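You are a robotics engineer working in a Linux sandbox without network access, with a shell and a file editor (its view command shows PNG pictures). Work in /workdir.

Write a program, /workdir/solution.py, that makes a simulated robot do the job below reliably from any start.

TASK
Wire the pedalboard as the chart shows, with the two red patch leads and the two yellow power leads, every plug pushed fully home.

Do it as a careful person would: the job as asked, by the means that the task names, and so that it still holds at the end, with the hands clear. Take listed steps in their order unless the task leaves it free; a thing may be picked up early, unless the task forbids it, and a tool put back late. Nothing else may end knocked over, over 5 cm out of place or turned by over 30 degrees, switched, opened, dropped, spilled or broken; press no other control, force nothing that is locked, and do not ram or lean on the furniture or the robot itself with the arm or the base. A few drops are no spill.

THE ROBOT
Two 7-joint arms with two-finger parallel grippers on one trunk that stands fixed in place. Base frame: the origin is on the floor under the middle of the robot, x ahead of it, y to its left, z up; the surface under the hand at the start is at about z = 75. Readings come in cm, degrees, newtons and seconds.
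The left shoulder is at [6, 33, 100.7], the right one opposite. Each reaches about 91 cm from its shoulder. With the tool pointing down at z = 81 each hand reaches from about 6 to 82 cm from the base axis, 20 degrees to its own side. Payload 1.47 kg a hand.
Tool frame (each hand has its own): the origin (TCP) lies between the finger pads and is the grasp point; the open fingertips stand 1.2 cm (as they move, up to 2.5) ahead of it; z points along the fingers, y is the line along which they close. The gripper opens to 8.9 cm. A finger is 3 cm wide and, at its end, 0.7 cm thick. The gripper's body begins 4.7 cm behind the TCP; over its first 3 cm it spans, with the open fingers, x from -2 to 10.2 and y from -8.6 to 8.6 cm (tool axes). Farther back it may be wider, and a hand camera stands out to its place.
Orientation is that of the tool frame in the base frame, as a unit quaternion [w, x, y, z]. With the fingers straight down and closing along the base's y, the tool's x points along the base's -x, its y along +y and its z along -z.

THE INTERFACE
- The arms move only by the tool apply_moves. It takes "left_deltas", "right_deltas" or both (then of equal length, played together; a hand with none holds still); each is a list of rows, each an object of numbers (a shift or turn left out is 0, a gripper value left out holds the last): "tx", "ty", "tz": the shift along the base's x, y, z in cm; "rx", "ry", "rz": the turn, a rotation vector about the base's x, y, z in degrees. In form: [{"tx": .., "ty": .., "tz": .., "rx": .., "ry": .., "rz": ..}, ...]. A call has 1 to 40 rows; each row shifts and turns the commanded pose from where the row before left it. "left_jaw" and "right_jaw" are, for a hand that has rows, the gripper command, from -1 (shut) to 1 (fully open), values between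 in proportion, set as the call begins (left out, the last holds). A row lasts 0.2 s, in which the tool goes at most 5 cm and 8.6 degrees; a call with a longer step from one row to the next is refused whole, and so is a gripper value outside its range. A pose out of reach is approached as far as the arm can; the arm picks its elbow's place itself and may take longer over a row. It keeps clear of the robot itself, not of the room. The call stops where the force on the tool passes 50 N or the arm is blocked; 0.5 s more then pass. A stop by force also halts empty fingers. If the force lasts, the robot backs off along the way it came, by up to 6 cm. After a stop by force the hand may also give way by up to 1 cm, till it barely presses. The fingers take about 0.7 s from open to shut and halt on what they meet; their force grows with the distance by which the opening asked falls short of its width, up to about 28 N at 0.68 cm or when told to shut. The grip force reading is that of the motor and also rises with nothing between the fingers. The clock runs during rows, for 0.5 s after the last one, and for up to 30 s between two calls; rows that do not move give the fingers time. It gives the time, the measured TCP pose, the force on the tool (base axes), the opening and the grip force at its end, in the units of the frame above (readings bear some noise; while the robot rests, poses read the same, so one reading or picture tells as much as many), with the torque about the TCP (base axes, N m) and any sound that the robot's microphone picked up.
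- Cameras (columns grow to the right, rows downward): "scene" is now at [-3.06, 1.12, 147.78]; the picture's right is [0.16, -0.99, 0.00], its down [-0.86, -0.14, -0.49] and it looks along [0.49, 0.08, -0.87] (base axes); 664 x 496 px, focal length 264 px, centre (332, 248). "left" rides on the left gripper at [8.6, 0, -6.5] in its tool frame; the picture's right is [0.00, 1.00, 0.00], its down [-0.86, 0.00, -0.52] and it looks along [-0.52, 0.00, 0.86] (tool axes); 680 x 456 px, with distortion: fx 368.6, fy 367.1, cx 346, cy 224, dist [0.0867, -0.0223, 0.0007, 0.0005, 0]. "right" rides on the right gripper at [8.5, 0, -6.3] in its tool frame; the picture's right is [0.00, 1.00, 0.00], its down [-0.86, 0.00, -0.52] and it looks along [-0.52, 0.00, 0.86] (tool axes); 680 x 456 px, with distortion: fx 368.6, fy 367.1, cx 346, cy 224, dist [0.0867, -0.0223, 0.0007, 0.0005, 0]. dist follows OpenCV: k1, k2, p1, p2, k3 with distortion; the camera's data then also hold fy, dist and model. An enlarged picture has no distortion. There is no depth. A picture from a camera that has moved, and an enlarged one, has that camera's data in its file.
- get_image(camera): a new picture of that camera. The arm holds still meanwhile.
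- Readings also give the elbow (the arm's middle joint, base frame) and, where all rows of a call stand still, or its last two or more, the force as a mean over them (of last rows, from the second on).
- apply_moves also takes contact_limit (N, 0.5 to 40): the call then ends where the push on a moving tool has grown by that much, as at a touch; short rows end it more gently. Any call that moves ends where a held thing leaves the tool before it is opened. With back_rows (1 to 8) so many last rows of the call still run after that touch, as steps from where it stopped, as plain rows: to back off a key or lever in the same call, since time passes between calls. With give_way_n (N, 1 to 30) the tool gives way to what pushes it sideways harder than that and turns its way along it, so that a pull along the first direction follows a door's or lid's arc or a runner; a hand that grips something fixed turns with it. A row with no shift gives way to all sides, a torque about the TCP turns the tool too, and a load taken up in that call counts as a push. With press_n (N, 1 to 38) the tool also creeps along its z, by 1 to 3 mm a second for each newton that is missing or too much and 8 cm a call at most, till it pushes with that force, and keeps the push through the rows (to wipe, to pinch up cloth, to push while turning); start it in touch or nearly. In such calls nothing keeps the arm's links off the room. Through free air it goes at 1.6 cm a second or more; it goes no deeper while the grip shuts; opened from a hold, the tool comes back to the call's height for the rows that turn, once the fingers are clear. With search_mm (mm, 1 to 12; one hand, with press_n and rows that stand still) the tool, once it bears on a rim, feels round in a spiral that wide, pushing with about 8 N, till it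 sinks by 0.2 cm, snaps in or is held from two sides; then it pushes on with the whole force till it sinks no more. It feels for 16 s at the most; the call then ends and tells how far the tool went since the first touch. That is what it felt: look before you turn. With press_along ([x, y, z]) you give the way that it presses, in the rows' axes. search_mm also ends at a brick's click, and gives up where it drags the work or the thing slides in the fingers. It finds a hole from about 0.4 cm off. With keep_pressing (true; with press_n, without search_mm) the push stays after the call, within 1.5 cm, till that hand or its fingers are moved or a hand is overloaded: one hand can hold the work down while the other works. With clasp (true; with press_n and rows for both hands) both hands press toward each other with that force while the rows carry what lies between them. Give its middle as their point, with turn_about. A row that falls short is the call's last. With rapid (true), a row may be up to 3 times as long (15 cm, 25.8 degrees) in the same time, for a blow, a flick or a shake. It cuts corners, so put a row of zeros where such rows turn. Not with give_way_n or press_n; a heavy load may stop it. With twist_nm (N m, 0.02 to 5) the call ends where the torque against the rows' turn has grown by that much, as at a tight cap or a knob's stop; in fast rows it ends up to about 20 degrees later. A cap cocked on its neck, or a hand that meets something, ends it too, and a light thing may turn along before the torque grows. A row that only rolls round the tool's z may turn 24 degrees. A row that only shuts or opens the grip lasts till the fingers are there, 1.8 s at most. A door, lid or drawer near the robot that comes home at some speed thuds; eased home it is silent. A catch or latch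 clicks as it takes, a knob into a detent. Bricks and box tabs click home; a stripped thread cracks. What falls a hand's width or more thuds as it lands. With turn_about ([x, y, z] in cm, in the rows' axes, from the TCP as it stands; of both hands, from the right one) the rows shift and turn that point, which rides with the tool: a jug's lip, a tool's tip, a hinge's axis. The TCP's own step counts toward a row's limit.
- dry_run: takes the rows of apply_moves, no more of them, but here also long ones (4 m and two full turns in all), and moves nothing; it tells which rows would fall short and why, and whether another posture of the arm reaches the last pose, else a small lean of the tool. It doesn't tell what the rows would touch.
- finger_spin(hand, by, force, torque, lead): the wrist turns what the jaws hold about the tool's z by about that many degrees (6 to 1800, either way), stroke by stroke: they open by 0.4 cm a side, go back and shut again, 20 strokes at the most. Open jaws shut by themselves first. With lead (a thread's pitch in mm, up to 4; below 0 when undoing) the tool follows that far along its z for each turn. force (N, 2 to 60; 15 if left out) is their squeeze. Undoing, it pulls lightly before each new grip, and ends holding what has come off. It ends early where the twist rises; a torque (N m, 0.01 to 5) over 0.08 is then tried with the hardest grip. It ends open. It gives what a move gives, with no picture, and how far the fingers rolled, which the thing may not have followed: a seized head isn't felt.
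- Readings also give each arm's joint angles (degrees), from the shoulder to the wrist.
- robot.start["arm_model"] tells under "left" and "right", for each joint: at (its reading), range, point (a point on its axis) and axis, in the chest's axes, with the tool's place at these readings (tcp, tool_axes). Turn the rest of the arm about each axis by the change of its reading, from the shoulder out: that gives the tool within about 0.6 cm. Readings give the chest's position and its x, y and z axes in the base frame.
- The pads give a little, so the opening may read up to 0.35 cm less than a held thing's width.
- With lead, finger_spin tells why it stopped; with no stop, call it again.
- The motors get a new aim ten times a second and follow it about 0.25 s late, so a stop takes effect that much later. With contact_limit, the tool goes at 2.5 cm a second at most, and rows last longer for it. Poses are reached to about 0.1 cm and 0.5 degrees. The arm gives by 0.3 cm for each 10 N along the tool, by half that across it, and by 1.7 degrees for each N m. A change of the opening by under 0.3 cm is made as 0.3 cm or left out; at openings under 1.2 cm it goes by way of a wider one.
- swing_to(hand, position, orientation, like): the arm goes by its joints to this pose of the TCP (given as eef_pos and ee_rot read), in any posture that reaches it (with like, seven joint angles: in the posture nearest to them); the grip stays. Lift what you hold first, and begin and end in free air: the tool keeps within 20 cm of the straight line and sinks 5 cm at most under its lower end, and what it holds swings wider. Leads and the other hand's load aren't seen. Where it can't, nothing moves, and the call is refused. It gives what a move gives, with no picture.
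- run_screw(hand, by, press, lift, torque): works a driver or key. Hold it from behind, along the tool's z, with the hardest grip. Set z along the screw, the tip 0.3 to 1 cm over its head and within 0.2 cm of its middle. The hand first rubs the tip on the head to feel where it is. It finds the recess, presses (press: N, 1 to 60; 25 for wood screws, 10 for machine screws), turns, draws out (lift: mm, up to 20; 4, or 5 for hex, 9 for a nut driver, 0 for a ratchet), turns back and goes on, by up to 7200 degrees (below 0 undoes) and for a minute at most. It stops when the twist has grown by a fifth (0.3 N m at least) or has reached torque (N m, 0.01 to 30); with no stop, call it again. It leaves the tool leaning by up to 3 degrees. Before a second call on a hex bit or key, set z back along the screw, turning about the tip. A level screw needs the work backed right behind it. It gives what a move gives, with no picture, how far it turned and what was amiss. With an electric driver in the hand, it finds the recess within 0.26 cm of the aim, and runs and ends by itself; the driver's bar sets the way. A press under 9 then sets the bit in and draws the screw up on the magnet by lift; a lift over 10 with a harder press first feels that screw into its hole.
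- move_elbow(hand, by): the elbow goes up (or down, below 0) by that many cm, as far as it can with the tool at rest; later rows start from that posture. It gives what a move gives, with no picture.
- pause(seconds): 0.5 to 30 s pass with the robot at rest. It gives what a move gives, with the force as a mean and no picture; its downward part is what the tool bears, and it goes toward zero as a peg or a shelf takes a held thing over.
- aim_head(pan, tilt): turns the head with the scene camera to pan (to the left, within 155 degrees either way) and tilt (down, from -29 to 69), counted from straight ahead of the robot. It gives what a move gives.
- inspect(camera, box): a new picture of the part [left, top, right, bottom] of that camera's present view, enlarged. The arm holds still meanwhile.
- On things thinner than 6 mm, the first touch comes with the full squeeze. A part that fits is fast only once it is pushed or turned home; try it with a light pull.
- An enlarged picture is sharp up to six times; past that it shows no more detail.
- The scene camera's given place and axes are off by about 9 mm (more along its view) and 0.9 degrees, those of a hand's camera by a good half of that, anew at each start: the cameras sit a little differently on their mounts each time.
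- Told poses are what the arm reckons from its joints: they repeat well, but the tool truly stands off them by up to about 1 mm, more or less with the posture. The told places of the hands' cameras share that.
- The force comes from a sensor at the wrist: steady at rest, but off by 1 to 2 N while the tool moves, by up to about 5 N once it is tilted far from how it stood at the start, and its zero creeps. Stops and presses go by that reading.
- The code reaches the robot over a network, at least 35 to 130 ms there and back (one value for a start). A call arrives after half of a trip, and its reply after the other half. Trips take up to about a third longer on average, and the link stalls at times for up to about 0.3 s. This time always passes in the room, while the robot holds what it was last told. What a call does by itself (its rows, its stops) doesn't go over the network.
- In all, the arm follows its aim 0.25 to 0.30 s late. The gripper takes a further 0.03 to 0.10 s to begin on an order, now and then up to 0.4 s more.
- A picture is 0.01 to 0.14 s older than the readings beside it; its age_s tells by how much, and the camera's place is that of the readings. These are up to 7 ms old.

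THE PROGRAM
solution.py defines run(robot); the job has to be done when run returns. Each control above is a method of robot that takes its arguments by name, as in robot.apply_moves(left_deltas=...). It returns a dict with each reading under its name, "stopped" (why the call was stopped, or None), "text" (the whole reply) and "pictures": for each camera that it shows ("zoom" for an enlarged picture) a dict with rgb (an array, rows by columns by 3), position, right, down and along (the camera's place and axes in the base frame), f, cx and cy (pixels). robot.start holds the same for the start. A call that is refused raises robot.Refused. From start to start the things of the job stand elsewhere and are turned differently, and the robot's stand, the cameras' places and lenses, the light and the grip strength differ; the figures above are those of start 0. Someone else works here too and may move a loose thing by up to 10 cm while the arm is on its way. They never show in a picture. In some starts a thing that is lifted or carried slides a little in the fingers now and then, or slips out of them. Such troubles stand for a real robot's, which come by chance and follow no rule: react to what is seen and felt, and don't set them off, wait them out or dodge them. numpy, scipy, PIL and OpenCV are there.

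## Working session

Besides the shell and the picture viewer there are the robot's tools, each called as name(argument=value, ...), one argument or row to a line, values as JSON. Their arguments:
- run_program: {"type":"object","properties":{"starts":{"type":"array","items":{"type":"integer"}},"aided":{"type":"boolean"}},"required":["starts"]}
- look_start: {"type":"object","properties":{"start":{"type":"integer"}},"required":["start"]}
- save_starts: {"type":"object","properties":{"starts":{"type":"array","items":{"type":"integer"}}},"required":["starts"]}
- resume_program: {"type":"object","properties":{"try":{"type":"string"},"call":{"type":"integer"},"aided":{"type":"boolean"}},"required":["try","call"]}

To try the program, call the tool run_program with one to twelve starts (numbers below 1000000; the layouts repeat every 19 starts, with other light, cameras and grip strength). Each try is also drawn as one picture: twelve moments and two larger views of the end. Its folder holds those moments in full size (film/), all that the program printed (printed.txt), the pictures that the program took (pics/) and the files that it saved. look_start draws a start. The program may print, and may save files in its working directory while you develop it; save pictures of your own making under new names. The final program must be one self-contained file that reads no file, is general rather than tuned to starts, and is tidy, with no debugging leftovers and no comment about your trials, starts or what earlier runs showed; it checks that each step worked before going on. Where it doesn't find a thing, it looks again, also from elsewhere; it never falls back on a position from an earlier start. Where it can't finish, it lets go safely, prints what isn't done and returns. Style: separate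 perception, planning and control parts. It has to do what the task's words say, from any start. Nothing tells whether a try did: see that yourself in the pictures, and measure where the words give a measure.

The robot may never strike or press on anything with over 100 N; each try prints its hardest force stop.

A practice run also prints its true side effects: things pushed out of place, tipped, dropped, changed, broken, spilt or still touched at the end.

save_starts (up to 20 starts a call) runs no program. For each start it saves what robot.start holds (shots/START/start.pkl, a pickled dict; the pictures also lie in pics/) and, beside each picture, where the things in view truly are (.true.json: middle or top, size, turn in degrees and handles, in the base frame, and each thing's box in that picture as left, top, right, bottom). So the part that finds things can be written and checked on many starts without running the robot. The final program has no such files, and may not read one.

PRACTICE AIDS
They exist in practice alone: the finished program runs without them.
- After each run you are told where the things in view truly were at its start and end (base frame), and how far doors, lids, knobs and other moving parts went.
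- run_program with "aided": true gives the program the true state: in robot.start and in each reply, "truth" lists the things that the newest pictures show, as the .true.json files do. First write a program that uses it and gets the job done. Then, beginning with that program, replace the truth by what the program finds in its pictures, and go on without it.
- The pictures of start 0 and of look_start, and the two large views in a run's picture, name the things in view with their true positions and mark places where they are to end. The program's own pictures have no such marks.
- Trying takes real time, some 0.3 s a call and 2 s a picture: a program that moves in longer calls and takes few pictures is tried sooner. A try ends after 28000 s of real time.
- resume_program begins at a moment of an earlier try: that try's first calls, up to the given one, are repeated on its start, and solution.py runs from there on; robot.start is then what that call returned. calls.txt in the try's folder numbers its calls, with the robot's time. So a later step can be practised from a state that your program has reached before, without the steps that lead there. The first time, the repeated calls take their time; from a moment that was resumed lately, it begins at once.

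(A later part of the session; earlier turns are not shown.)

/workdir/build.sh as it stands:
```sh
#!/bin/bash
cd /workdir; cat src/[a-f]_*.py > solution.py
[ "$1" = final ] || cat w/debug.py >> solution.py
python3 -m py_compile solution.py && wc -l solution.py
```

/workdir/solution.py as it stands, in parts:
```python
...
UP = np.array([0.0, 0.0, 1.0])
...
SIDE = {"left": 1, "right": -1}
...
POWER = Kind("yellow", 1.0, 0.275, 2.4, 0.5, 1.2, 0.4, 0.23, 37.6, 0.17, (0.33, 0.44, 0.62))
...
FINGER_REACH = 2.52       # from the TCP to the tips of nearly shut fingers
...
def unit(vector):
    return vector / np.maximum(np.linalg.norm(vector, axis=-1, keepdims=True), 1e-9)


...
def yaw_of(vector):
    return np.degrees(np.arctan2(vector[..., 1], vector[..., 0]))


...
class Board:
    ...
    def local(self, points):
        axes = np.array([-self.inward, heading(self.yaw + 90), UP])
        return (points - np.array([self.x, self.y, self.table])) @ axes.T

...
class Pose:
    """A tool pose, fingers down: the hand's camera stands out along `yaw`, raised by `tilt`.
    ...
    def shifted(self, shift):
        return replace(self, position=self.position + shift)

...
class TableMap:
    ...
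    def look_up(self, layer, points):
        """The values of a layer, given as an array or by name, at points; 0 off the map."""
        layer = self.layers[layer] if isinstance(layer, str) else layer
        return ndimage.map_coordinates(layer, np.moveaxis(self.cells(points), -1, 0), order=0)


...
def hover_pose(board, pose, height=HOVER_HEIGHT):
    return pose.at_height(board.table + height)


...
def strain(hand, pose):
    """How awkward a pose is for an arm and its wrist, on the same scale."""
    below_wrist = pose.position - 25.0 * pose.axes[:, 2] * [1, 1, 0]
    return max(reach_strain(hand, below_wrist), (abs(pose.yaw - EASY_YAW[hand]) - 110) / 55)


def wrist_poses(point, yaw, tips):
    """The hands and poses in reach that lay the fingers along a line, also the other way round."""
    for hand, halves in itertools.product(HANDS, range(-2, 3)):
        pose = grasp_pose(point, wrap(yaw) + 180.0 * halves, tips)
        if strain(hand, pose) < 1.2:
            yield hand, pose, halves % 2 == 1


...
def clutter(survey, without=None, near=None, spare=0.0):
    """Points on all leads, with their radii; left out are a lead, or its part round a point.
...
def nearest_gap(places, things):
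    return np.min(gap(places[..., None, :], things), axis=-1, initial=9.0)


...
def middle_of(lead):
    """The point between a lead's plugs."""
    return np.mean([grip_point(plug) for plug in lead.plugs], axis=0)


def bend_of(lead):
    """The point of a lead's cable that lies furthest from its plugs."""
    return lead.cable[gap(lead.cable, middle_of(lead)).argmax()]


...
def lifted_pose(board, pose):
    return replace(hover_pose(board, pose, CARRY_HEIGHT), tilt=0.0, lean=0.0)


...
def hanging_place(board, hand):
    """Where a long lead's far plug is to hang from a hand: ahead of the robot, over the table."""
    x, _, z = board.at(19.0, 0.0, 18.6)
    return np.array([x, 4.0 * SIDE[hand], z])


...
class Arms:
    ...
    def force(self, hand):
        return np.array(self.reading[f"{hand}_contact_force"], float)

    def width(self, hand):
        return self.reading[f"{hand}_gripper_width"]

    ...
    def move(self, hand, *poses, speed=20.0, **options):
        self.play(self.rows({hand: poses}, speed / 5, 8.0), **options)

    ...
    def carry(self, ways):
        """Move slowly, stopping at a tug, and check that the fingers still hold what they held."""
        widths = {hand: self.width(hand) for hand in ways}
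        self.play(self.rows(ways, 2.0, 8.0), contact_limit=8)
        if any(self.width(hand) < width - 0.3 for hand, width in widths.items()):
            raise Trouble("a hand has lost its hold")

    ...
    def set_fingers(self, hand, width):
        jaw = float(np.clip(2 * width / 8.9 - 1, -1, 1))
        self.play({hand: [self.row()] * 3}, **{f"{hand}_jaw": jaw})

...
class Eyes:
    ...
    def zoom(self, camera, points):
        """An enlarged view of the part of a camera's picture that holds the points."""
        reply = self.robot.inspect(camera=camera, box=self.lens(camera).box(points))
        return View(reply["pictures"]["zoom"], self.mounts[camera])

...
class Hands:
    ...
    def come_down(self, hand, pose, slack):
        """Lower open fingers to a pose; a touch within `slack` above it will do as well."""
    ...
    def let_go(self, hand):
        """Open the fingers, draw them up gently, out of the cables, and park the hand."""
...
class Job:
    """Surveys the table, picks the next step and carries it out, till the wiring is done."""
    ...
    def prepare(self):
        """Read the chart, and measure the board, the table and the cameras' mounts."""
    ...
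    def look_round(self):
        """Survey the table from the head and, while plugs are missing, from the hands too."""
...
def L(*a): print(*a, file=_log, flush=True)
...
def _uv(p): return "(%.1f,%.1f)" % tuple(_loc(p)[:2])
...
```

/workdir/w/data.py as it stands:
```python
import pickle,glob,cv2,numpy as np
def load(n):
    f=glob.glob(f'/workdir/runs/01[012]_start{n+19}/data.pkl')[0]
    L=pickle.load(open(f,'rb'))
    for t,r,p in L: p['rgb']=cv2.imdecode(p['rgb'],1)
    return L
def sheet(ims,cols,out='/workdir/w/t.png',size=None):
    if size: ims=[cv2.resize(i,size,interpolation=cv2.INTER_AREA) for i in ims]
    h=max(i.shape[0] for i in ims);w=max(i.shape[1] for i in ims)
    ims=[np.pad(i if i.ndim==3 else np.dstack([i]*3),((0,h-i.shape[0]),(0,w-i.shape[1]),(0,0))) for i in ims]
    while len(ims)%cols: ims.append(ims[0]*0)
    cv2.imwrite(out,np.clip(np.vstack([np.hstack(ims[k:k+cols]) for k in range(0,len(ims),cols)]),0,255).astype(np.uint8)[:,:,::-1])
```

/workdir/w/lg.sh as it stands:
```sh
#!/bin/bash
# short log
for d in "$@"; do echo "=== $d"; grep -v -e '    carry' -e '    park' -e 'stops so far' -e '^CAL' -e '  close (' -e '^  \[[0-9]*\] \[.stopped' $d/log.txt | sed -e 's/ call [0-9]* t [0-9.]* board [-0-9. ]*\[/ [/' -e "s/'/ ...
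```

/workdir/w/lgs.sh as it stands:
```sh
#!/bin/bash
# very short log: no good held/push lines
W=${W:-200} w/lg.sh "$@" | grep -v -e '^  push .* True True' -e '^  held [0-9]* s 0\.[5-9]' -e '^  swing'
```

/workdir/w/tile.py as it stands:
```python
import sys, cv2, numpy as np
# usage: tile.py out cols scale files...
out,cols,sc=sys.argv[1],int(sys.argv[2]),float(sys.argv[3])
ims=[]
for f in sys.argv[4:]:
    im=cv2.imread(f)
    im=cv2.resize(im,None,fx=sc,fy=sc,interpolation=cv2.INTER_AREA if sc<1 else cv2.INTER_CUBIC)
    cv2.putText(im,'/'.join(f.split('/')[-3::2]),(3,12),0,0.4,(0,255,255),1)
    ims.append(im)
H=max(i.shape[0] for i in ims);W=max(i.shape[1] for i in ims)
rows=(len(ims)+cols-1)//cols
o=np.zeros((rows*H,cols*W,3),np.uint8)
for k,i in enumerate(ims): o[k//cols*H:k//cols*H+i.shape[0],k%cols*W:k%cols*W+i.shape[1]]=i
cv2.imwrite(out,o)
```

```bash
cd /workdir && W=230 w/lgs.sh runs/030_start19 runs/030_start25 runs/030_start28 runs/030_start30
```

```text
=== runs/030_start19
SURVEY 1 [r:(10.2,13.6,-92)-(4.1,13.5,-92), r:(11.4,-5.0,74)-(5.6,-6.8,75), y:(21.8,5.9,91)-(15.8,5.8,90), y:(13.5,22.8,-89)-(19.5,22.3,-89)]
  TROUBLE 41 stopped in row 10 (right hand): TOUCH
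SURVEY 2 [r:(10.2,13.6,-92)-(4.1,13.5,-92), r:(11.4,-5.0,74)-(5.6,-6.8,75), y:(15.8,5.8,90)-(21.8,5.9,91), y:(13.5,22.8,-89)-(19.5,22.3,-89)]
STEP r (11.4,-5.0,74) right 78/2.8 -> chorus OUT  @(12.0,-16.6)  c1.2
SURVEY 3 [r:chorus OUT-(12.2,-10.7,-72), r:(10.2,13.6,-92)-(4.1,13.5,-91), y:(15.8,5.8,91)-(21.8,5.9,91), y:(13.5,22.8,-89)-(19.5,22.3,-88)]
STEP r (12.2,-10.7,-72) right -69/2.8 -> delay IN    c0.7
SURVEY 4 [R2 r:(10.2,13.6,-92)-(4.1,13.5,-92), y:(15.8,5.8,90)-(21.8,5.9,91), y:(13.5,22.8,-89)-(19.5,22.3,-89)]
STEP y (15.8,5.8,90) right 94/2.4 -> delay DC+supply 12V HANG w185 @(18.6,5.6)  c3.0
  hang 1 [ 0.25 -1.19 -0.63] err [-0.01  0.01 -0.12] true [ 0.26 -1.2  -0.51] 2 0.3s
  hang 2 [ 0.24 -1.2  -0.61] err [-0.02 -0.   -0.1 ] true [ 0.26 -1.2  -0.51] 2 0.3s
  caught True 0.96 [7.7, 8.4, 18.4, 151.9, 99.5, 83.9, 19.5] [2.9, -38.3, 5.3, 104.4, 39.6, 104.5, 110.5]
  held 4 s 0.47 dtip [ 0.18 -0.01] pitch -0.6 off [10. -4.] w 1.0 truth-prior [-0.06 -0.03 -0.01] tilt 90 yaw -1
SURVEY 5 [R2 r:(10.2,13.6,-92)-(4.1,13.5,-92), Y1, y:(13.5,22.8,-88)-(19.5,22.3,-89)]
STEP y (13.5,22.8,-88) left -84/2.4 -> chorus DC+supply 9V HANG w-193 @(18.1,13.6)  c3.0
  hang 3 [ 0.3   0.99 -0.41] err [-0.06 -0.11  0.  ] true [ 0.36  1.1  -0.41] 2 0.2s
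  hang 4 [ 0.3   1.   -0.41] err [-0.06 -0.1  -0.  ] true [ 0.36  1.1  -0.41] 2 0.3s
  caught True 0.96 [4.2, 8.0, 21.3, 152.0, 98.7, 83.8, 19.6] [1.2, -37.8, 6.1, 103.6, 40.2, 105.3, 110.0]
  held 6 s 0.47 dtip [ 0.14 -0.12] pitch -1.7 off [11.  1.] w 0.96 truth-prior [-0.05 -0.01 -0.01] tilt 88 yaw -1
SURVEY 6 [R2 r:(10.2,13.6,-92)-(4.1,13.5,-91), Y2, Y1]
STEP r (10.2,13.6,-92) left -88/2.8 -> chorus IN  @(12.0,29.0)  c0.4
SURVEY 7 [r:chorus IN-(12.5,22.3,72), R2 Y2, Y1]
STEP r (12.5,22.3,72) right 75/2.8 -> fuzz OUT    c0.7
SURVEY 8 [R1 R2 Y2, Y1]
END real 1000 s
=== runs/030_start25
SURVEY 1 [r:(9.8,7.3,-96)-(3.8,6.7,-95), r:(9.5,-19.2,107)-(3.7,-17.5,108), y:(16.4,6.9,-125)-(21.3,10.3,-124), y:(23.3,-0.8,75)-(17.5,-2.4,76)]
  TROUBLE 41 stopped in row 12 (left hand): TOUCH
SURVEY 2 [r:(9.8,7.3,-95)-(3.8,6.8,-95), r:(9.5,-19.2,107)-(3.7,-17.5,108), y:(21.3,10.3,-125)-(16.4,6.9,-125), y:(23.3,-0.8,75)-(17.5,-2.4,76)]
STEP r (9.8,7.3,-95) left -95/2.8 -> fuzz OUT  @(12.0,33.8)  c3.1
SURVEY 3 [r:fuzz OUT-(12.1,27.2,72), r:(9.5,-19.2,107)-(3.7,-17.5,108), y:(21.3,10.3,-125)-(16.4,6.9,-125), y:(23.3,-0.8,75)-(17.5,-2.4,76)]
STEP r (12.1,27.2,72) left 73/2.8 -> chorus IN    c1.5
SURVEY 4 [R1 r:(9.5,-19.2,108)-(3.7,-17.5,108), y:(21.3,10.3,-125)-(16.4,6.9,-125), y:(23.3,-0.8,75)-(17.5,-2.4,76)]
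STEP r (9.5,-19.2,108) right 108/2.8 -> chorus OUT  @(12.0,-16.6)  c4.0
SURVEY 5 [R1 r:chorus OUT-(12.2,-10.1,-70), y:(16.4,6.9,-125)-(21.3,10.3,-125), y:(23.3,-0.8,75)-(17.5,-2.4,76)]
STEP r (12.2,-10.1,-70) left -70/2.8 -> delay IN    c0.6
SURVEY 6 [R1 R2 y:(21.3,10.3,-125)-(16.4,6.9,-125), y:(23.3,-0.8,75)-(17.5,-2.4,76)]
STEP y (23.3,-0.8,75) left 76/2.4 -> delay DC+supply 12V HANG w-179 @(19.0,5.1)  c0.0
  hang 1 [ 0.82  0.83 -0.22] err [-0.04 -0.07  0.12] true [ 0.86  0.9  -0.34] 2 0.3s
  hang 2 [ 0.81  0.83 -0.2 ] err [-0.06 -0.07  0.14] true [ 0.86  0.9  -0.34] 2 0.3s
  caught True 0.96 [40.4, 7.5, -15.7, 151.5, 100.0, 87.9, 20.9] [-13.7, -39.0, 12.0, 102.5, 46.4, 111.3, 104.5]
  held 5 s 0.49 dtip [0.03 0.04] pitch -0.2 off [2. 3.] w 1.0 truth-prior [0.   0.03 0.02] tilt 90 yaw 0
SURVEY 7 [R1 R2 Y1, y:(16.4,6.9,-125)-(21.3,10.3,-125)]
STEP y (16.4,6.9,-125) left -124/2.4 -> chorus DC+supply 9V HANG w-180 @(19.0,5.1)  c0.0
  hang 3 [-0.08  1.26 -0.26] err [-0.04 -0.04  0.08] true [-0.04  1.3  -0.34] 2 0.2s
  hang 4 [-0.07  1.26 -0.26] err [-0.04 -0.04  0.08] true [-0.04  1.3  -0.34] 2 0.2s
  caught True 0.96 [25.1, 6.9, 1.4, 152.3, 100.9, 85.8, 20.4] [9.7, -37.2, 2.4, 103.6, 36.9, 102.7, 113.4]
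SURVEY 8 [R1 R2 Y2, Y1]
END real 997 s
=== runs/030_start28
SURVEY 1 [r:(9.2,15.3,-98)-(3.2,14.7,-94), r:(3.1,-2.2,93)-(9.2,-2.7,95), y:(16.1,-13.6,113)-(10.5,-11.6,112), y:(20.2,15.7,-65)-(14.9,18.6,-65)]
  TROUBLE 41 stopped in row 11 (left hand): TOUCH
SURVEY 2 [r:(9.2,15.3,-98)-(3.2,14.7,-94), r:(3.1,-2.2,93)-(9.2,-2.7,95), y:(16.1,-13.6,113)-(10.5,-11.6,112), y:(20.2,15.7,-65)-(14.9,18.6,-65)]
STEP r (9.2,15.3,-98) left -99/2.8 -> chorus IN  @(12.0,29.0)  c0.5
SURVEY 3 [r:chorus IN-(12.3,22.4,72), r:(3.1,-2.2,93)-(9.1,-2.7,95), y:(16.1,-13.6,112)-(10.5,-11.7,111), y:(20.1,16.7,-86)-(21.6,15.3,-74)]
STEP r (12.3,22.4,72) left 71/2.8 -> fuzz OUT    c0.7
SURVEY 4 [R1 r:(3.1,-2.2,93)-(9.1,-2.7,95), y:(16.1,-13.6,113)-(10.4,-11.6,112), y:(21.6,15.3,-74)-(20.1,16.7,-86)]
STEP r (9.1,-2.7,95) right 94/2.8 -> delay IN  @(12.0,-21.4)  c6.4
SURVEY 5 [R1 r:delay IN-(12.4,-14.5,-71), y:(16.1,-13.6,112)-(10.4,-11.6,112), y:(21.6,15.3,-74)-(20.1,16.7,-86)]
STEP r (12.4,-14.5,-71) right -72/2.8 -> chorus OUT    c2.2
SURVEY 6 [R1 R2 y:(16.1,-13.6,112)-(10.4,-11.6,112), y:(21.6,15.3,-74)-(20.1,16.7,-86)]
STEP y (10.4,-11.6,112) right 111/2.4 -> delay DC+supply 12V HANG w190 @(19.0,-1.7)  c0.2
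  hang 1 [ 0.2  -1.24 -0.48] err [-0.12  0.06  0.12] true [ 0.32 -1.3  -0.6 ] 2 0.3s
  hang 2 [ 0.21 -1.24 -0.49] err [-0.11  0.06  0.11] true [ 0.32 -1.3  -0.6 ] 2 0.3s
  caught True 0.97 [23.4, 23.3, -5.7, 128.4, 93.7, 90.6, 28.5] [40.9, -17.6, -22.1, 89.1, 26.8, 94.5, 114.2]
  held 6 s 0.47 dtip [-0.01  0.13] pitch 0.4 off [-3. 11.] w 1.0 truth-prior [0.1  0.04 0.02] tilt 91 yaw -0
SURVEY 7 [R1 R2 Y1, y:(21.6,15.3,-74)-(20.1,16.7,-86)]
STEP y hook(25.0,29.9) left -74/0.0 -> TOW (21.5,33.5) -13    c54.3
SURVEY 8 [R1 R2 Y1]
HANDVIEW 9 [R1 R2 Y1]
HANDVIEW 10 [R1 R2 Y1]
SURVEY 11 [R1 R2 Y1]
HANDVIEW 12 [R1 R2 Y1]
HANDVIEW 13 [R1 R2 Y1]
SURVEY 14 [R1 R2 Y1]
HANDVIEW 15 [R1 R2 Y1]
HANDVIEW 16 [R1 R2 Y1]
SURVEY 17 [R1 R2 Y1]
HANDVIEW 18 [R1 R2 Y1]
HANDVIEW 19 [R1 R2 Y1]
END real 879 s
=== runs/030_start30
SURVEY 1 [r:(11.0,12.7,-100)-(5.0,11.9,-101), r:(12.4,-4.2,76)-(6.7,-5.9,75), y:(12.5,19.9,-116)-(18.0,22.5,-116), y:(17.4,-0.3,56)-(22.3,3.1,57)]
  TROUBLE 43 stopped in row 12 (right hand): TOUCH
SURVEY 2 [r:(11.0,12.8,-100)-(5.0,11.9,-101), r:(12.4,-4.2,75)-(6.7,-5.9,76), y:(18.0,22.5,-116)-(12.5,19.9,-116), y:(17.4,-0.3,57)-(22.3,3.1,57)]
STEP r (11.0,12.8,-100) left -94/2.8 -> fuzz OUT  @(12.0,33.8)  c4.9
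SURVEY 3 [r:fuzz OUT-(12.2,27.8,73), r:(12.4,-4.2,76)-(6.7,-5.9,76), y:(18.0,22.5,-116)-(12.5,19.9,-116), y:(17.4,-0.3,57)-(22.3,3.1,57)]
STEP r (12.2,27.8,73) right 80/2.5 -> chorus IN    c2.1
SURVEY 4 [R1 r:(12.4,-4.2,76)-(6.7,-5.9,76), y:(12.5,20.0,-117)-(18.0,22.5,-117), y:(17.4,-0.3,56)-(22.3,3.1,57)]
STEP r (12.4,-4.2,76) right 82/2.8 -> chorus OUT  @(12.0,-16.6)  c4.8
SURVEY 5 [R1 r:chorus OUT-(12.1,-10.3,-72), y:(12.5,20.0,-117)-(18.0,22.5,-117), y:(22.3,3.1,57)-(17.4,-0.3,57)]
STEP r (12.1,-10.3,-72) right -66/2.8 -> delay IN    c0.7
SURVEY 6 [R1 R2 y:(12.5,19.9,-117)-(18.0,22.5,-117), y:(22.3,3.1,56)-(17.4,-0.3,57)]
STEP y (22.3,3.1,56) left 63/2.4 -> delay DC+supply 12V HANG w-180 @(17.2,16.3)  c0.1
  hang 1 [ 0.83  1.15 -0.45] err [-0.1  -0.05  0.15] true [ 0.93  1.2  -0.6 ] 3 0.2s
  hang 2 [ 0.81  1.16 -0.45] err [-0.11 -0.04  0.15] true [ 0.93  1.2  -0.6 ] 3 0.3s
  caught True 0.96 [-2.1, 16.4, 24.1, 140.9, 92.8, 81.5, 23.4] [-17.7, -30.3, 16.1, 96.7, 45.5, 108.5, 103.0]
SURVEY 7 [R1 R2 Y1, y:(18.0,22.5,-117)-(12.5,20.0,-117)]
STEP y (12.5,20.0,-117) left -110/2.4 -> chorus DC+supply 9V HANG w-182 @(17.2,16.3)  c0.0
  hang 3 [ 0.28  1.19 -0.38] err [-0.04 -0.01  0.12] true [ 0.33  1.2  -0.5 ] 2 0.2s
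  hang 4 [ 0.28  1.19 -0.39] err [-0.05 -0.01  0.11] true [ 0.33  1.2  -0.5 ] 2 0.3s
  caught True 0.96 [-17.3, 18.6, 40.1, 142.0, 91.2, 76.8, 22.8] [18.9, -28.4, -3.1, 98.8, 32.2, 97.6, 113.8]
SURVEY 8 [R1 R2 Y2, Y1]
END real 1011 s
```

View /workdir/runs/030_start19/film.png

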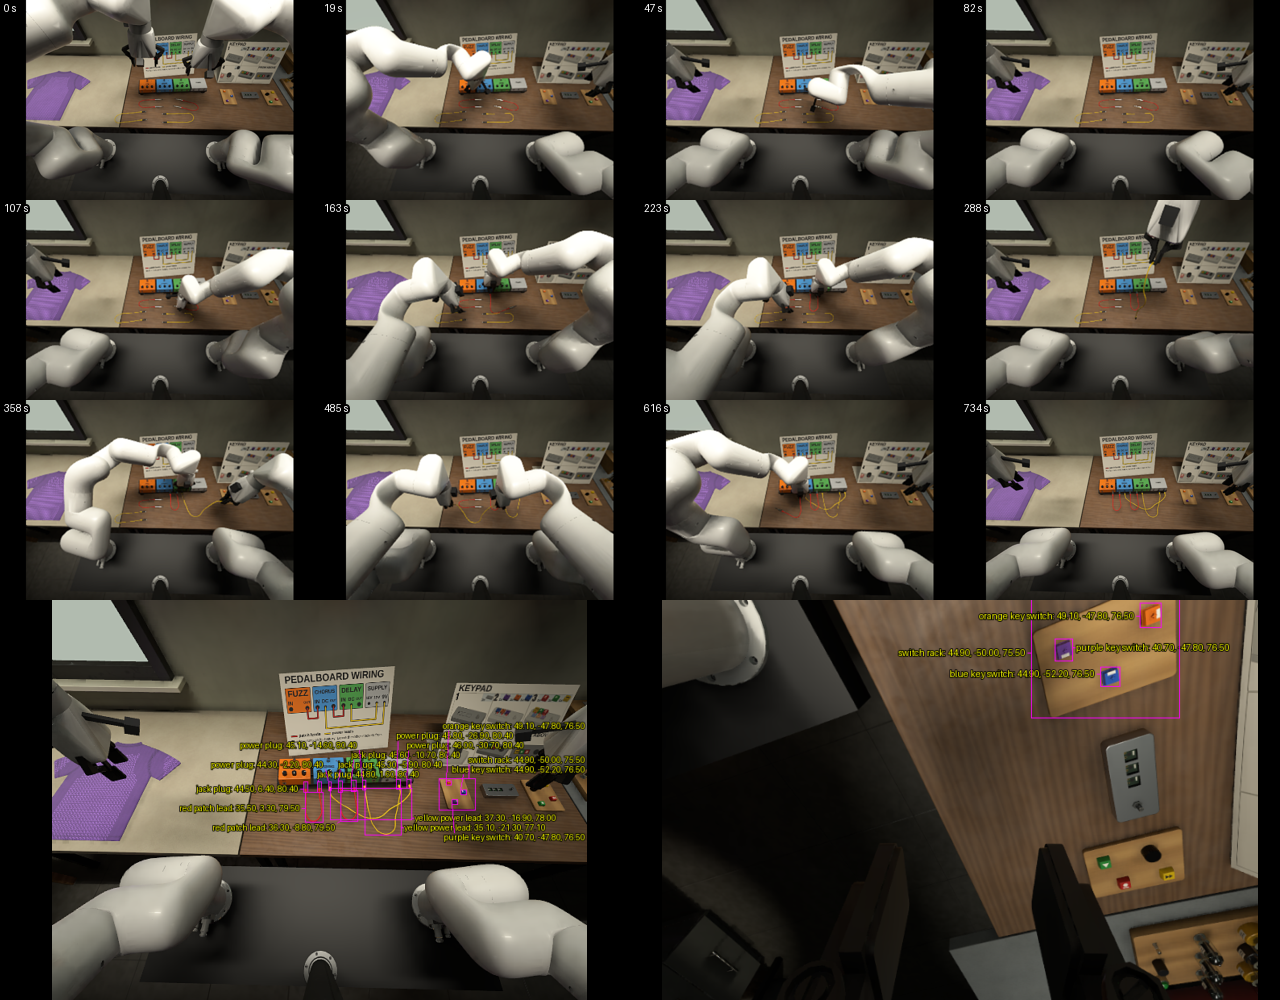

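```bash
cd /workdir && python3 w/tile.py w/t.png 2 0.6 runs/030_start28/sv02.jpg runs/030_start28/sv03.jpg runs/030_start28/sv07.jpg runs/030_start28/sv08.jpg && cat w/p2.py w/roll.py w/lay.py
```

```text
import sys,time; sys.path.insert(0,'/workdir/w')
from lay import *
exec(open('/workdir/src/e_plan.py').read())
np.set_printoptions(precision=1,suppress=True,linewidth=200)
LINKS=[('fuzz OUT','chorus IN'),('chorus OUT','delay IN'),('chorus DC','supply 9V'),('delay DC','supply 12V')]
def pl(b,p): return p.socket or "(%.0f,%.0f,%d)" % (*b.local(p.neck)[:2], wrap(yaw_of(p.axis) - b.yaw))
def uv(b,p): return "(%.0f,%.0f)"%tuple(b.local(p)[:2])
def how(st):
    hang=max(p.position[2] for p in st.way)>110
    return ('H' if hang else 'N')+('L' if len(st.way)>(6 if hang else 4) else '')
def show(b,st):
    g=st.grasp;w=(pl(b,g.plug) if g.plug else 'hook'+uv(b,g.pose.position))+('^' if 2.8<g.pose.position[2]-b.table<4 else '')
    to='+'.join(st.sockets.values()) if st.sockets else uv(b,st.way[-1].position)
    if not st.sockets: to="TOW"+uv(b,st.way[1].position)+"t%d"%(st.way[1].yaw-st.way[0].yaw)
    if st.sockets and len(st.sockets)==2: to=to[:5]+how(st)+uv(b,st.way[-1].position)
    return f"{g.lead.kind.colour[0]}{w}>{to}{' @'+uv(b,st.spot) if st.spot is not None else ''} {g.hand[0]}{g.pose.yaw:.0f}/{g.opening:.1f} c{st.cost:.1f}"
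def loads(f):
    d=pickle.load(open(f,'rb'))
    for p in d['pics']: p['rgb']=cv2.imdecode(p['rgb'],1)
    b=Board(*d['board']);K={'red':JACK,'yellow':POWER}
    known=[Lead(K[l[0][0]],[Plug(K[c],n,a,s) for c,n,a,s in l],None) for l in d['known'] if l]
    return [View(p,d['mount']) for p in d['pics']],b,known,d
def distinct(b,steps,n):
    out=[];seen=set()
    for x in steps:
        k=show(b,x).rsplit(' ',2)[0]
        if k not in seen: seen.add(k);out.append(show(b,x))
        if len(out)==n: break
    return ' | '.join(out)
if __name__=='__main__':
  for f in sys.argv[1:] or range(19):
    if str(f).isdigit(): V,b=layout(int(f));known=[]
    else: V,b,known,d=loads(f)
    t0=time.time();s=survey_table(V,b,known);t1=time.time()
    st=next_steps(s,LINKS,[],[])
    print(str(f)[-20:],'%.1f %.1f'%(t1-t0,time.time()-t1),distinct(b,st,3))
# the order of steps that the planner picks when each step comes out as predicted
import sys; sys.path.insert(0,'/workdir/w')
from p2 import *
def wired(s,kind,link):
    b=s.board;(v0,_),(v1,_)=SOCKETS[link[0]],SOCKETS[link[1]];r=abs(v0-v1)/2;u0=kind.barrel+kind.boot
    leg=max((kind.cable-np.pi*r)/2,0);ru=r if leg else 11.5;a=np.linspace(0,np.pi,int(2*(kind.cable-2*leg)));t=np.arange(0,leg,.5)
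    u=np.r_[u0+t,u0+leg+ru*np.sin(a),u0+t[::-1]];v=np.r_[v0+0*t,(v0+v1)/2+(v0-v1)/2*np.cos(a),v1+0*t];h=5.4-(u-u0)*(.17 if kind is JACK else .4)
    P=s.view.onto(b.at(u,v,np.maximum(h,.2)),b.table+.45);plugs=[plug_in_socket(b,n) for n in link]
    return Lead(kind,plugs,raised_cable(P,plugs,s.view,b))
def towed(st):
    g=st.grasp;l=g.lead;ends,turns,out=nudgings(g) if g.plug else trailings(g);k=(gap(ends,st.way[1].position)+abs(turns-(st.way[1].yaw-st.way[0].yaw))).argmin()
    o=outline(l);T=turns[k:k+1]/(2 if g.plug else 1);c=lambda P:carried(P,o[-1],out[k,-1][None],T)[0]
    fix=out[k,:-1]-c(o[:-1]);w=np.linspace(1,-1,len(l.cable))[:,None]
    return Lead(l.kind,[Plug(p.kind,c(p.neck[None])[0]+f,heading(yaw_of(p.axis)+T[0])) for p,f in zip(l.plugs,fix)],c(l.cable)+np.maximum(w,0)*fix[0]+np.maximum(-w,0)*fix[-1])
for n in map(int,sys.argv[1:]) if sys.argv[1:] else range(19):
    V,b=layout(n);s=survey_table(V,b,[]);out=[];taken=[]
    s.leads=[l for l in s.leads if not l.sockets];s.proud={}
    for _ in range(8):
        if not open_links(s,LINKS): break
        st=next_steps(s,LINKS,[],taken)[0];l=st.grasp.lead;taken.append(st)
        if st.sockets:
            link=next(k for k in LINKS if set(st.sockets.values())<=set(k));new=wired(s,l.kind,link);s.proud.update({x:0 for x in link})
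            out.append(['R1','R2','Y2','Y1'][LINKS.index(link)]+show(b,st).split('>')[0][1:]+('@%.0f'%b.local(st.spot)[1])+st.grasp.hand[0]+(how(st) if l.kind is POWER else '')+' c%.0f'%st.cost)
        else: new=towed(st);out.append(re.sub(r' [lr]-?\d+/\S+','',show(b,st)) if (re:=__import__('re')) else 0)
        s.leads=[x for x in s.leads if x is not l]+[new]
    print(n,' | '.join(out),flush=True)
import sys,time; sys.path.insert(0,'/workdir/w')
from data import *
for f in ('a_geometry','b_board','c_chart','d_leads'): exec(open(f'/workdir/src/{f}.py').read())
C=pickle.load(open('/workdir/w/cal19.pkl','rb'))
def layout(n):
    L=load(n);b=Board(*C[n]['board']);V=[View(p,C[n]['scene']) for t,r,p in L if t=='tile']
    return V,b
def plan_view(V,b,step=.16):
    u,v=np.arange(-3,30,step),np.arange(40,-38,-step);P=b.at(u[:,None],v[None],.45)
    im=np.zeros(P.shape,np.float32);best=np.zeros(P.shape[:2])
    for x in V:
        m=x.margin(P);c=x.sample(P);c*=105/max(np.median(c[m>0]),40);im[m>best]=c[m>best];best=np.maximum(best,m)
    return np.clip(im,0,255).astype(np.uint8),lambda u,v:(int((40-v)/step),int((u+3)/step))
if __name__=='__main__':
  ims=[]
  for n in range(19):
    if n not in C: continue
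    V,b=layout(n);im,px=plan_view(V,b)
    for v0,c in ((14.8,1),(10,1),(2.4,-1),(-2.4,-1)): cv2.line(im,px(12.2,v0+c*12.3),px(10.3,v0+c*18),(0,255,255),1)
    cv2.putText(im,str(n),(5,25),0,.9,(255,255,255),2);ims.append(im)
  sheet(ims,4)
```

View /workdir/w/t.png

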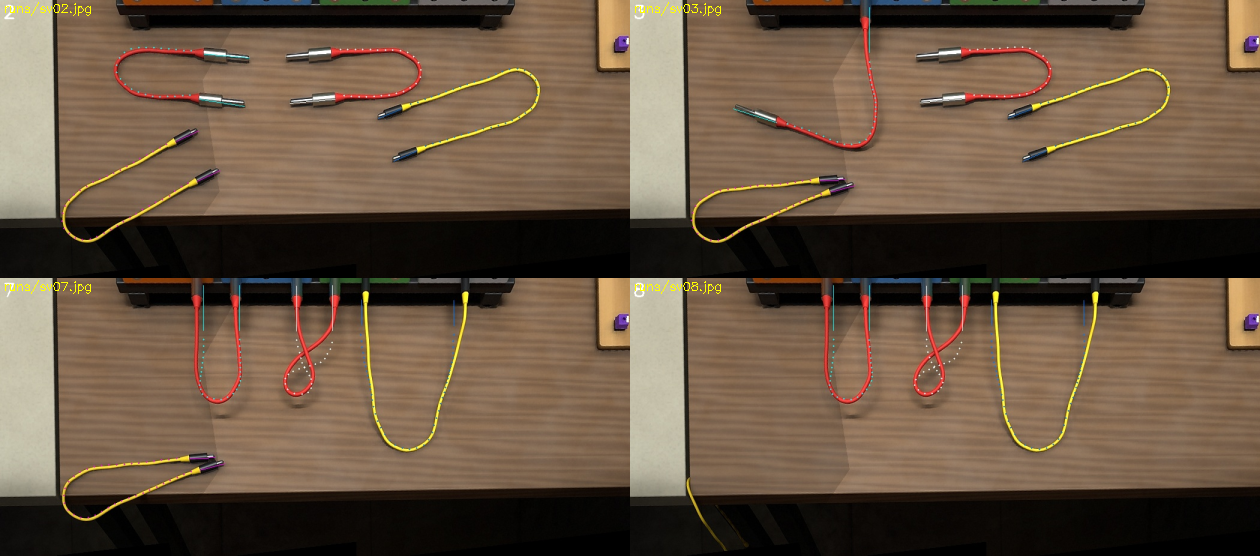

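```bash
cd /workdir && python3 w/lay.py && python3 -c "
import cv2;print(cv2.imread('w/t.png').shape)"
```

```text
(1035, 1952, 3)
```

View /workdir/w/t.png

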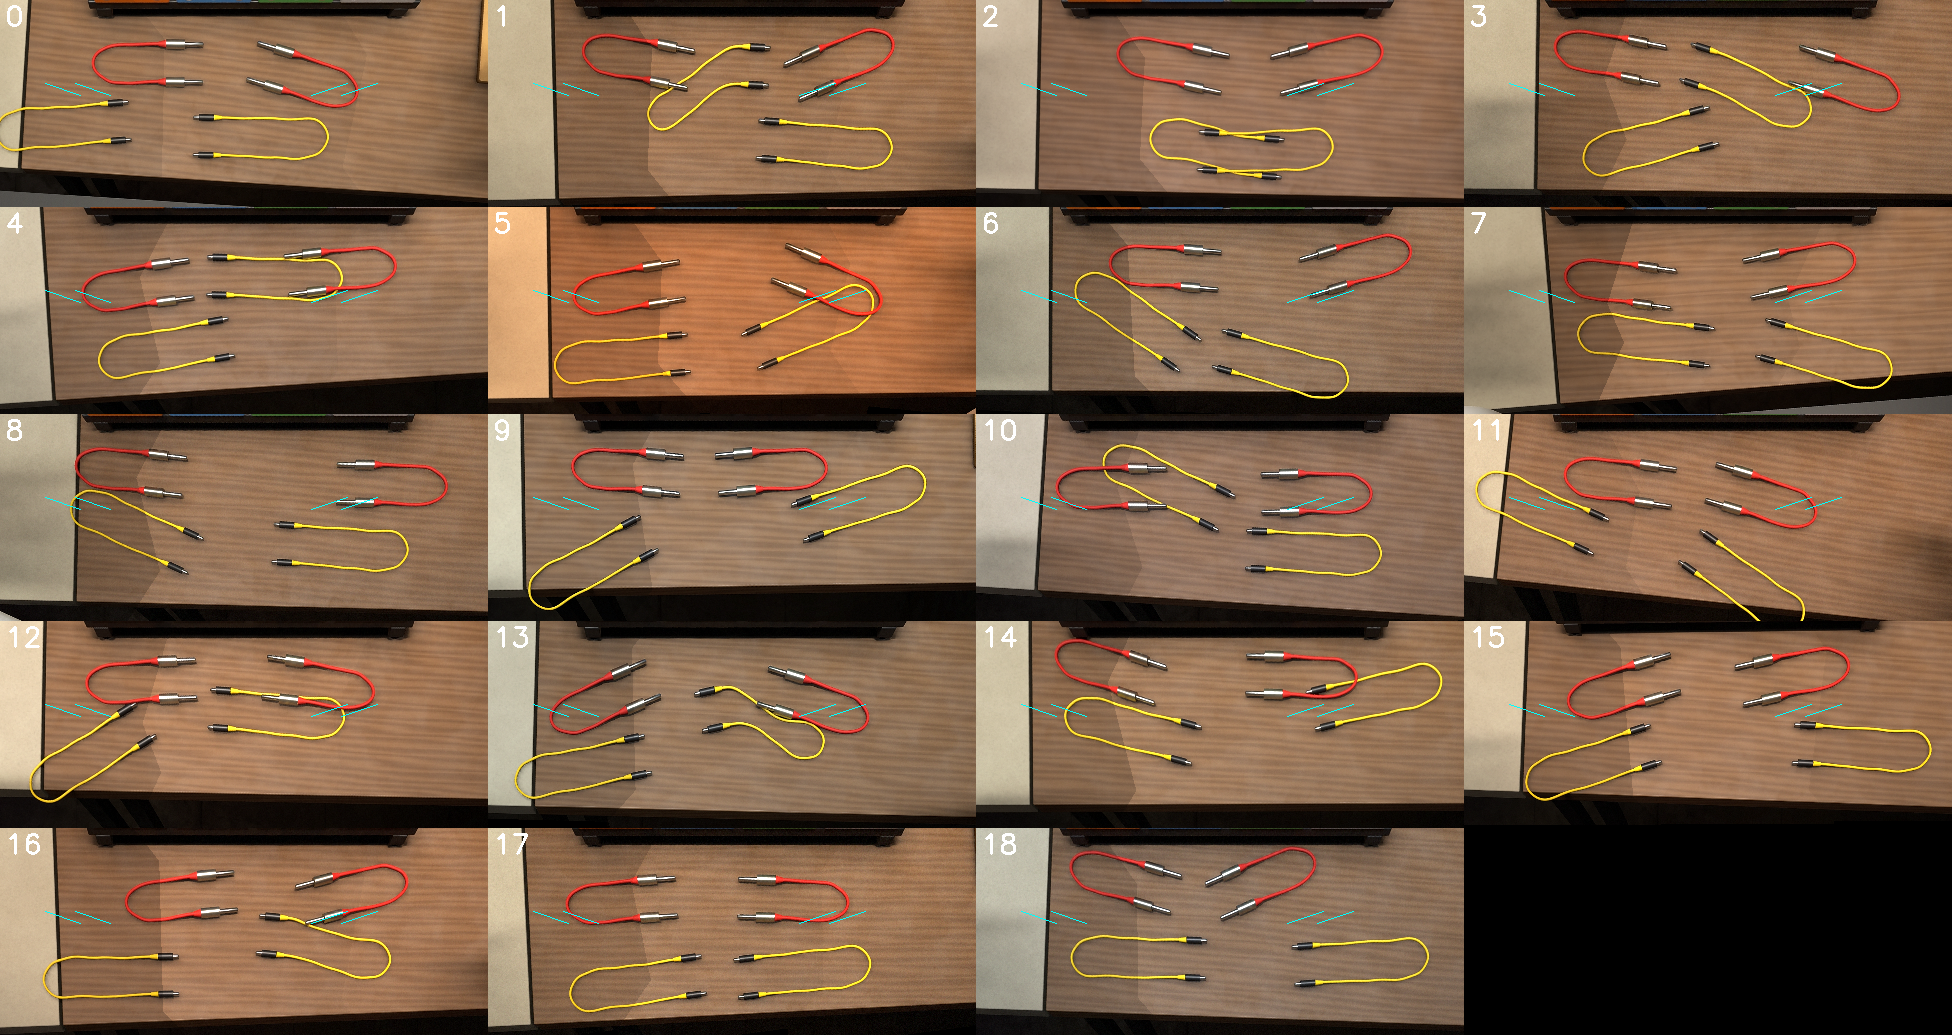

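```bash
cd /workdir && cp -r src w/src_030 && cat > w/exp_pinch.py <<'EOF'

def _work(self):
    self.prepare(); arms, hands, eyes = self.arms, self.hands, self.eyes
    for rep in range(2):
        s = self.look_round(); b = s.board
        leads = sorted([l for l in s.leads if l.kind is POWER and len(l.plugs) == 2], key=lambda l: -nearest_gap(bend_of(l), clutter(s, l)) + 9 * (b.local(bend_of(l))[1] > 27) + 9 * (s.table.look_up(s.table.inland, bend_of(l)[None])[0] < 2))
        l = leads[0]; n = len(l.cable); k = n // 2 if rep == 0 else n // 2 + 10
        p, yaw = l.cable[k], yaw_of(l.cable[k + 3] - l.cable[k - 3])
        hand, pose, back = min(wrist_poses(p, yaw, b.table - 0.15), key=lambda x: strain(x[0], x[1]) + abs(x[1].yaw - 90 * SIDE[x[0]]) / 400)
        L("PINCH", k, n, hand, pose.yaw, _uv(p), "inside", (middle_of(l) - p) @ pose.axes)
        hands.held[hand] = None
        arms.set_fingers(hand, 2.0); arms.move(hand, hover_pose(b, pose))
        hands.come_down(hand, pose, 0.5)
        L(" z", arms.pose(hand).position[2] - b.table - FINGER_REACH, arms.force(hand))
        arms.set_fingers(hand, 0.0); L(" width", arms.width(hand), arms.reading[hand + "_finger_force"], arms.force(hand))
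        place = hanging_place(b, hand); side = SIDE[hand]
        top = Pose(place + [0, 6 * side, 20], 90.0 * side)
        arms.carry({hand: [lifted_pose(b, pose), top]})
        for i in range(4):
            v = eyes.zoom("scene", place + 22.0 * np.r_[np.eye(3), -np.eye(3)])
            T = [t for t in _S["truth"] if t["name"] == "power plug" and t["centre"][2] > 80]
            L("  t", arms.reading["t"], "w", arms.width(hand), [((np.array(t["centre"]) - top.position) @ top.axes, t.get("tilt")) for t in T])
            cv2.imwrite("pinch%d_%d.jpg" % (rep, i), v.rgb[:, :, ::-1])
            arms.reading = arms.robot.pause(seconds=3.0)
        arms.carry({hand: [lifted_pose(b, pose).shifted(-6 * UP + unit((middle_of(l) - p) * [1, 1, 0]) * 5), pose.shifted(0.6 * UP)]})
        hands.let_go(hand)
    return []
Job.work = _work
EOF
./build.sh && cat w/exp_pinch.py >> solution.py
```

```text
2138 solution.py
```

run_program(
  starts=[19,36,37,34],
  aided=true,
)

```text
start 19: the program ran to its end; ended at 264 s after 96 calls; force stops 0; side effects: none; picture: runs/031_start19/film.png
truly, at the start (base frame, cm): red patch lead middle [37.6, 11.5, 75.4]; jack plug middle [41.1, 2.5, 75.7], turned -177.0 degrees; jack plug middle [35.1, 2.1, 75.7], turned -177.0 degrees; red patch lead middle [36.2, -21.4, 75.4]; jack plug middle [35.4, -11.8, 75.7], turned -13.0 degrees; jack plug middle [41.3, -13.1, 75.7], turned -13.0 degrees; yellow power lead middle [26.6, 23.4, 75.2]; power plug middle [31.1, 12.5, 75.5], turned -172.0 degrees; power plug middle [25.2, 11.7, 75.5], turned -172.0 degrees; yellow power lead middle [27.3, -14.0, 75.2]; power plug middle [23.8, -2.7, 75.5], turned 3.0 degrees; power plug middle [29.8, -2.4, 75.5], turned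 3.0 degrees; pedalboard middle [52.0, -8.0, 79.7], turned -86.0 degrees
truly, at the end (base frame, cm): red patch lead middle [37.6, 11.5, 75.4]; jack plug middle [41.1, 2.5, 75.7], turned -177.0 degrees; jack plug middle [35.1, 2.1, 75.7], turned -177.0 degrees; red patch lead middle [36.2, -21.4, 75.4]; jack plug middle [35.5, -11.8, 75.7], turned -15.0 degrees; jack plug middle [41.3, -13.1, 75.7], turned -13.0 degrees; yellow power lead middle [26.6, 23.4, 75.2]; power plug middle [31.1, 12.5, 75.5], turned -172.0 degrees; power plug middle [25.2, 11.7, 75.5], turned -172.0 degrees; yellow power lead middle [20.2, -17.8, 71.3]; power plug middle [20.1, -20.6, 55.4], turned -71.0 degrees; power plug middle [21.0, -4.5, 75.5], turned -174.0 degrees; purple key switch middle [40.7, -47.8, 76.5], turned -180.0 degrees; blue key switch middle [44.9, -52.2, 76.5], turned 0.0 degrees; switch rack middle [44.9, -50.0, 75.5], turned -90.0 degrees; orange key switch middle [49.1, -47.8, 76.5], turned -90.0 degrees

start 36: the program ran to its end; ended at 283 s after 106 calls; force stops 0; side effects: pedal power b on the floor; picture: runs/031_start36/film.png
truly, at the start (base frame, cm): red patch lead middle [43.6, 20.7, 75.4]; jack plug middle [46.8, 11.6, 75.7], turned -179.0 degrees; jack plug middle [40.8, 11.5, 75.7], turned -179.0 degrees; red patch lead middle [42.2, -14.4, 75.4]; jack plug middle [39.9, -5.0, 75.7], turned -4.0 degrees; jack plug middle [45.9, -5.5, 75.7], turned -4.0 degrees; yellow power lead middle [30.1, 17.9, 75.2]; power plug middle [34.1, 6.7, 75.5], turned -175.0 degrees; power plug middle [28.1, 6.2, 75.5], turned -175.0 degrees; yellow power lead middle [31.3, -14.4, 75.2]; power plug middle [27.5, -3.2, 75.5], turned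 4.0 degrees; power plug middle [33.5, -2.8, 75.5], turned 4.0 degrees; pedalboard middle [57.5, -2.5, 79.7], turned -93.0 degrees
truly, at the end (base frame, cm): red patch lead middle [43.6, 20.7, 75.4]; jack plug middle [46.8, 11.6, 75.7], turned -179.0 degrees; jack plug middle [40.8, 11.5, 75.7], turned -179.0 degrees; red patch lead middle [42.2, -14.4, 75.4]; jack plug middle [40.0, -5.0, 75.7], turned -5.0 degrees; jack plug middle [45.9, -5.5, 75.7], turned -4.0 degrees; yellow power lead middle [31.7, 17.9, 75.2]; power plug middle [39.5, 8.6, 75.5], turned -147.0 degrees; power plug middle [30.8, 5.7, 75.5], turned -174.0 degrees; purple key switch middle [45.7, -42.8, 76.5], turned -180.0 degrees; blue key switch middle [49.9, -47.2, 76.5], turned 0.0 degrees; switch rack middle [49.9, -45.0, 75.5], turned -90.0 degrees; keypad case middle [50.9, -61.0, 76.7], turned -90.0 degrees

start 37: the program crashed; ended at 155 s after 70 calls; force stops 0; side effects: none; picture: runs/031_start37/film.png
truly, at the start (base frame, cm): red patch lead middle [47.2, 23.9, 75.4]; jack plug middle [47.7, 14.3, 75.7], turned 165.0 degrees; jack plug middle [41.9, 15.8, 75.7], turned 165.0 degrees; red patch lead middle [48.7, -5.7, 75.4]; jack plug middle [41.9, 1.2, 75.7], turned 26.0 degrees; jack plug middle [47.3, 3.9, 75.7], turned 26.0 degrees; yellow power lead middle [33.7, 20.0, 75.2]; power plug middle [36.8, 8.6, 75.5], turned -180.0 degrees; power plug middle [30.8, 8.6, 75.5], turned -180.0 degrees; yellow power lead middle [34.7, -21.1, 75.2]; power plug middle [30.5, -10.0, 75.5], turned 6.0 degrees; power plug middle [36.5, -9.4, 75.5], turned 6.0 degrees; pedalboard middle [58.0, 4.1, 79.7], turned -88.0 degrees; purple key switch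 middle [45.7, -42.8, 76.5], turned -180.0 degrees; orange key switch middle [54.1, -42.8, 76.5], turned -90.0 degrees; switch rack middle [49.9, -45.0, 75.5], turned -90.0 degrees
truly, at the end (base frame, cm): red patch lead middle [47.2, 23.9, 75.4]; jack plug middle [47.7, 14.3, 75.7], turned 165.0 degrees; jack plug middle [42.0, 15.8, 75.7], turned 166.0 degrees; red patch lead middle [48.7, -5.7, 75.4]; jack plug middle [41.9, 1.2, 75.7], turned 26.0 degrees; jack plug middle [47.3, 3.9, 75.7], turned 26.0 degrees; yellow power lead middle [35.1, 27.2, 75.2]; power plug middle [37.5, 21.6, 75.5], turned 156.0 degrees; power plug middle [39.8, 14.0, 75.5], turned -151.0 degrees; yellow power lead middle [34.7, -21.1, 75.2]; power plug middle [30.5, -10.0, 75.5], turned 6.0 degrees; power plug middle [36.5, -9.4, 75.5], turned 6.0 degrees; pedalboard middle [58.0, 4.1, 79.7], turned -88.0 degrees; purple key switch middle [45.7, -42.8, 76.5], turned -180.0 degrees; blue key switch middle [49.9, -47.2, 76.5], turned 0.0 degrees; switch rack middle [49.9, -45.0, 75.5], turned -90.0 degrees
Traceback (most recent call last):
  File "solution.py", line 2137, in run
    _run(_Spy(robot)); L("END real %.0f s" % (_time.time() - _S["t0"]))
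    ~~~~^^^^^^^^^^^^^
  File "solution.py", line 2027, in run
    for item in Job(robot).work():
                ~~~~~~~~~~~~~~~^^
  File "solution.py", line 2163, in _work
    arms.carry({hand: [lifted_pose(b, pose).shifted(-6 * UP + unit((middle_of(l) - p) * [1, 1, 0]) * 5), pose.shifted(0.6 * UP)]})
    ~~~~~~~~~~^^^^^^^^^^^^^^^^^^^^^^^^^^^^^^^^^^^^^^^^^^^^^^^^^^^^^^^^^^^^^^^^^^^^^^^^^^^^^^^^^^^^^^^^^^^^^^^^^^^^^^^^^^^^^^^^^^^^
  File "solution.py", line 1576, in carry
    self.play(self.rows(ways, 2.0, 8.0), contact_limit=8)
    ~~~~~~~~~^^^^^^^^^^^^^^^^^^^^^^^^^^^^^^^^^^^^^^^^^^^^
  File "solution.py", line 1554, in play
    raise Trouble(self.reading["stopped"])
<run_path>.Trouble: stopped in row 15 (left hand): the held thing left the tool; the commanded pose is now the measured one

start 34: the program ran to its end; ended at 247 s after 96 calls; force stops 0; side effects: none; picture: runs/031_start34/film.png
truly, at the start (base frame, cm): red patch lead middle [45.2, 20.3, 75.4]; jack plug middle [50.9, 12.5, 75.7], turned -162.0 degrees; jack plug middle [45.2, 10.6, 75.7], turned -162.0 degrees; red patch lead middle [50.7, -14.2, 75.4]; jack plug middle [45.4, -6.1, 75.7], turned 15.0 degrees; jack plug middle [51.2, -4.5, 75.7], turned 15.0 degrees; yellow power lead middle [33.5, 23.7, 75.2]; power plug middle [40.1, 14.0, 75.5], turned -160.0 degrees; power plug middle [34.5, 11.9, 75.5], turned -160.0 degrees; yellow power lead middle [38.5, -24.4, 75.2]; power plug middle [35.7, -12.9, 75.5], turned -1.0 degrees; power plug middle [41.7, -13.1, 75.5], turned -1.0 degrees; pedalboard middle [61.7, 1.6, 79.7], turned -87.0 degrees; purple key switch middle [50.7, -42.8, 76.5], turned -180.0 degrees; orange key switch middle [59.1, -42.8, 76.5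], turned -90.0 degrees; switch rack middle [54.9, -45.0, 75.5], turned -90.0 degrees
truly, at the end (base frame, cm): red patch lead middle [45.2, 20.3, 75.4]; jack plug middle [50.9, 12.5, 75.7], turned -162.0 degrees; jack plug middle [45.2, 10.6, 75.7], turned -162.0 degrees; red patch lead middle [51.1, -14.1, 75.4]; jack plug middle [45.4, -6.1, 75.7], turned 18.0 degrees; jack plug middle [51.2, -4.5, 75.7], turned 18.0 degrees; yellow power lead middle [33.5, 23.7, 75.2]; power plug middle [40.1, 14.0, 75.5], turned -160.0 degrees; power plug middle [34.5, 11.9, 75.5], turned -160.0 degrees; yellow power lead middle [40.1, -29.2, 75.3]; power plug middle [50.5, -28.5, 75.5], turned -90.0 degrees; power plug middle [32.9, -19.8, 75.5], turned 55.0 degrees; purple key switch middle [50.7, -42.8, 76.5], turned -180.0 degrees; blue key switch middle [54.9, -47.2, 76.5], turned 0.0 degrees; switch rack middle [54.9, -45.0, 75.5], turned -90.0 degrees; keypad case middle [55.9, -61.0, 76.7], turned -90.0 degrees
```

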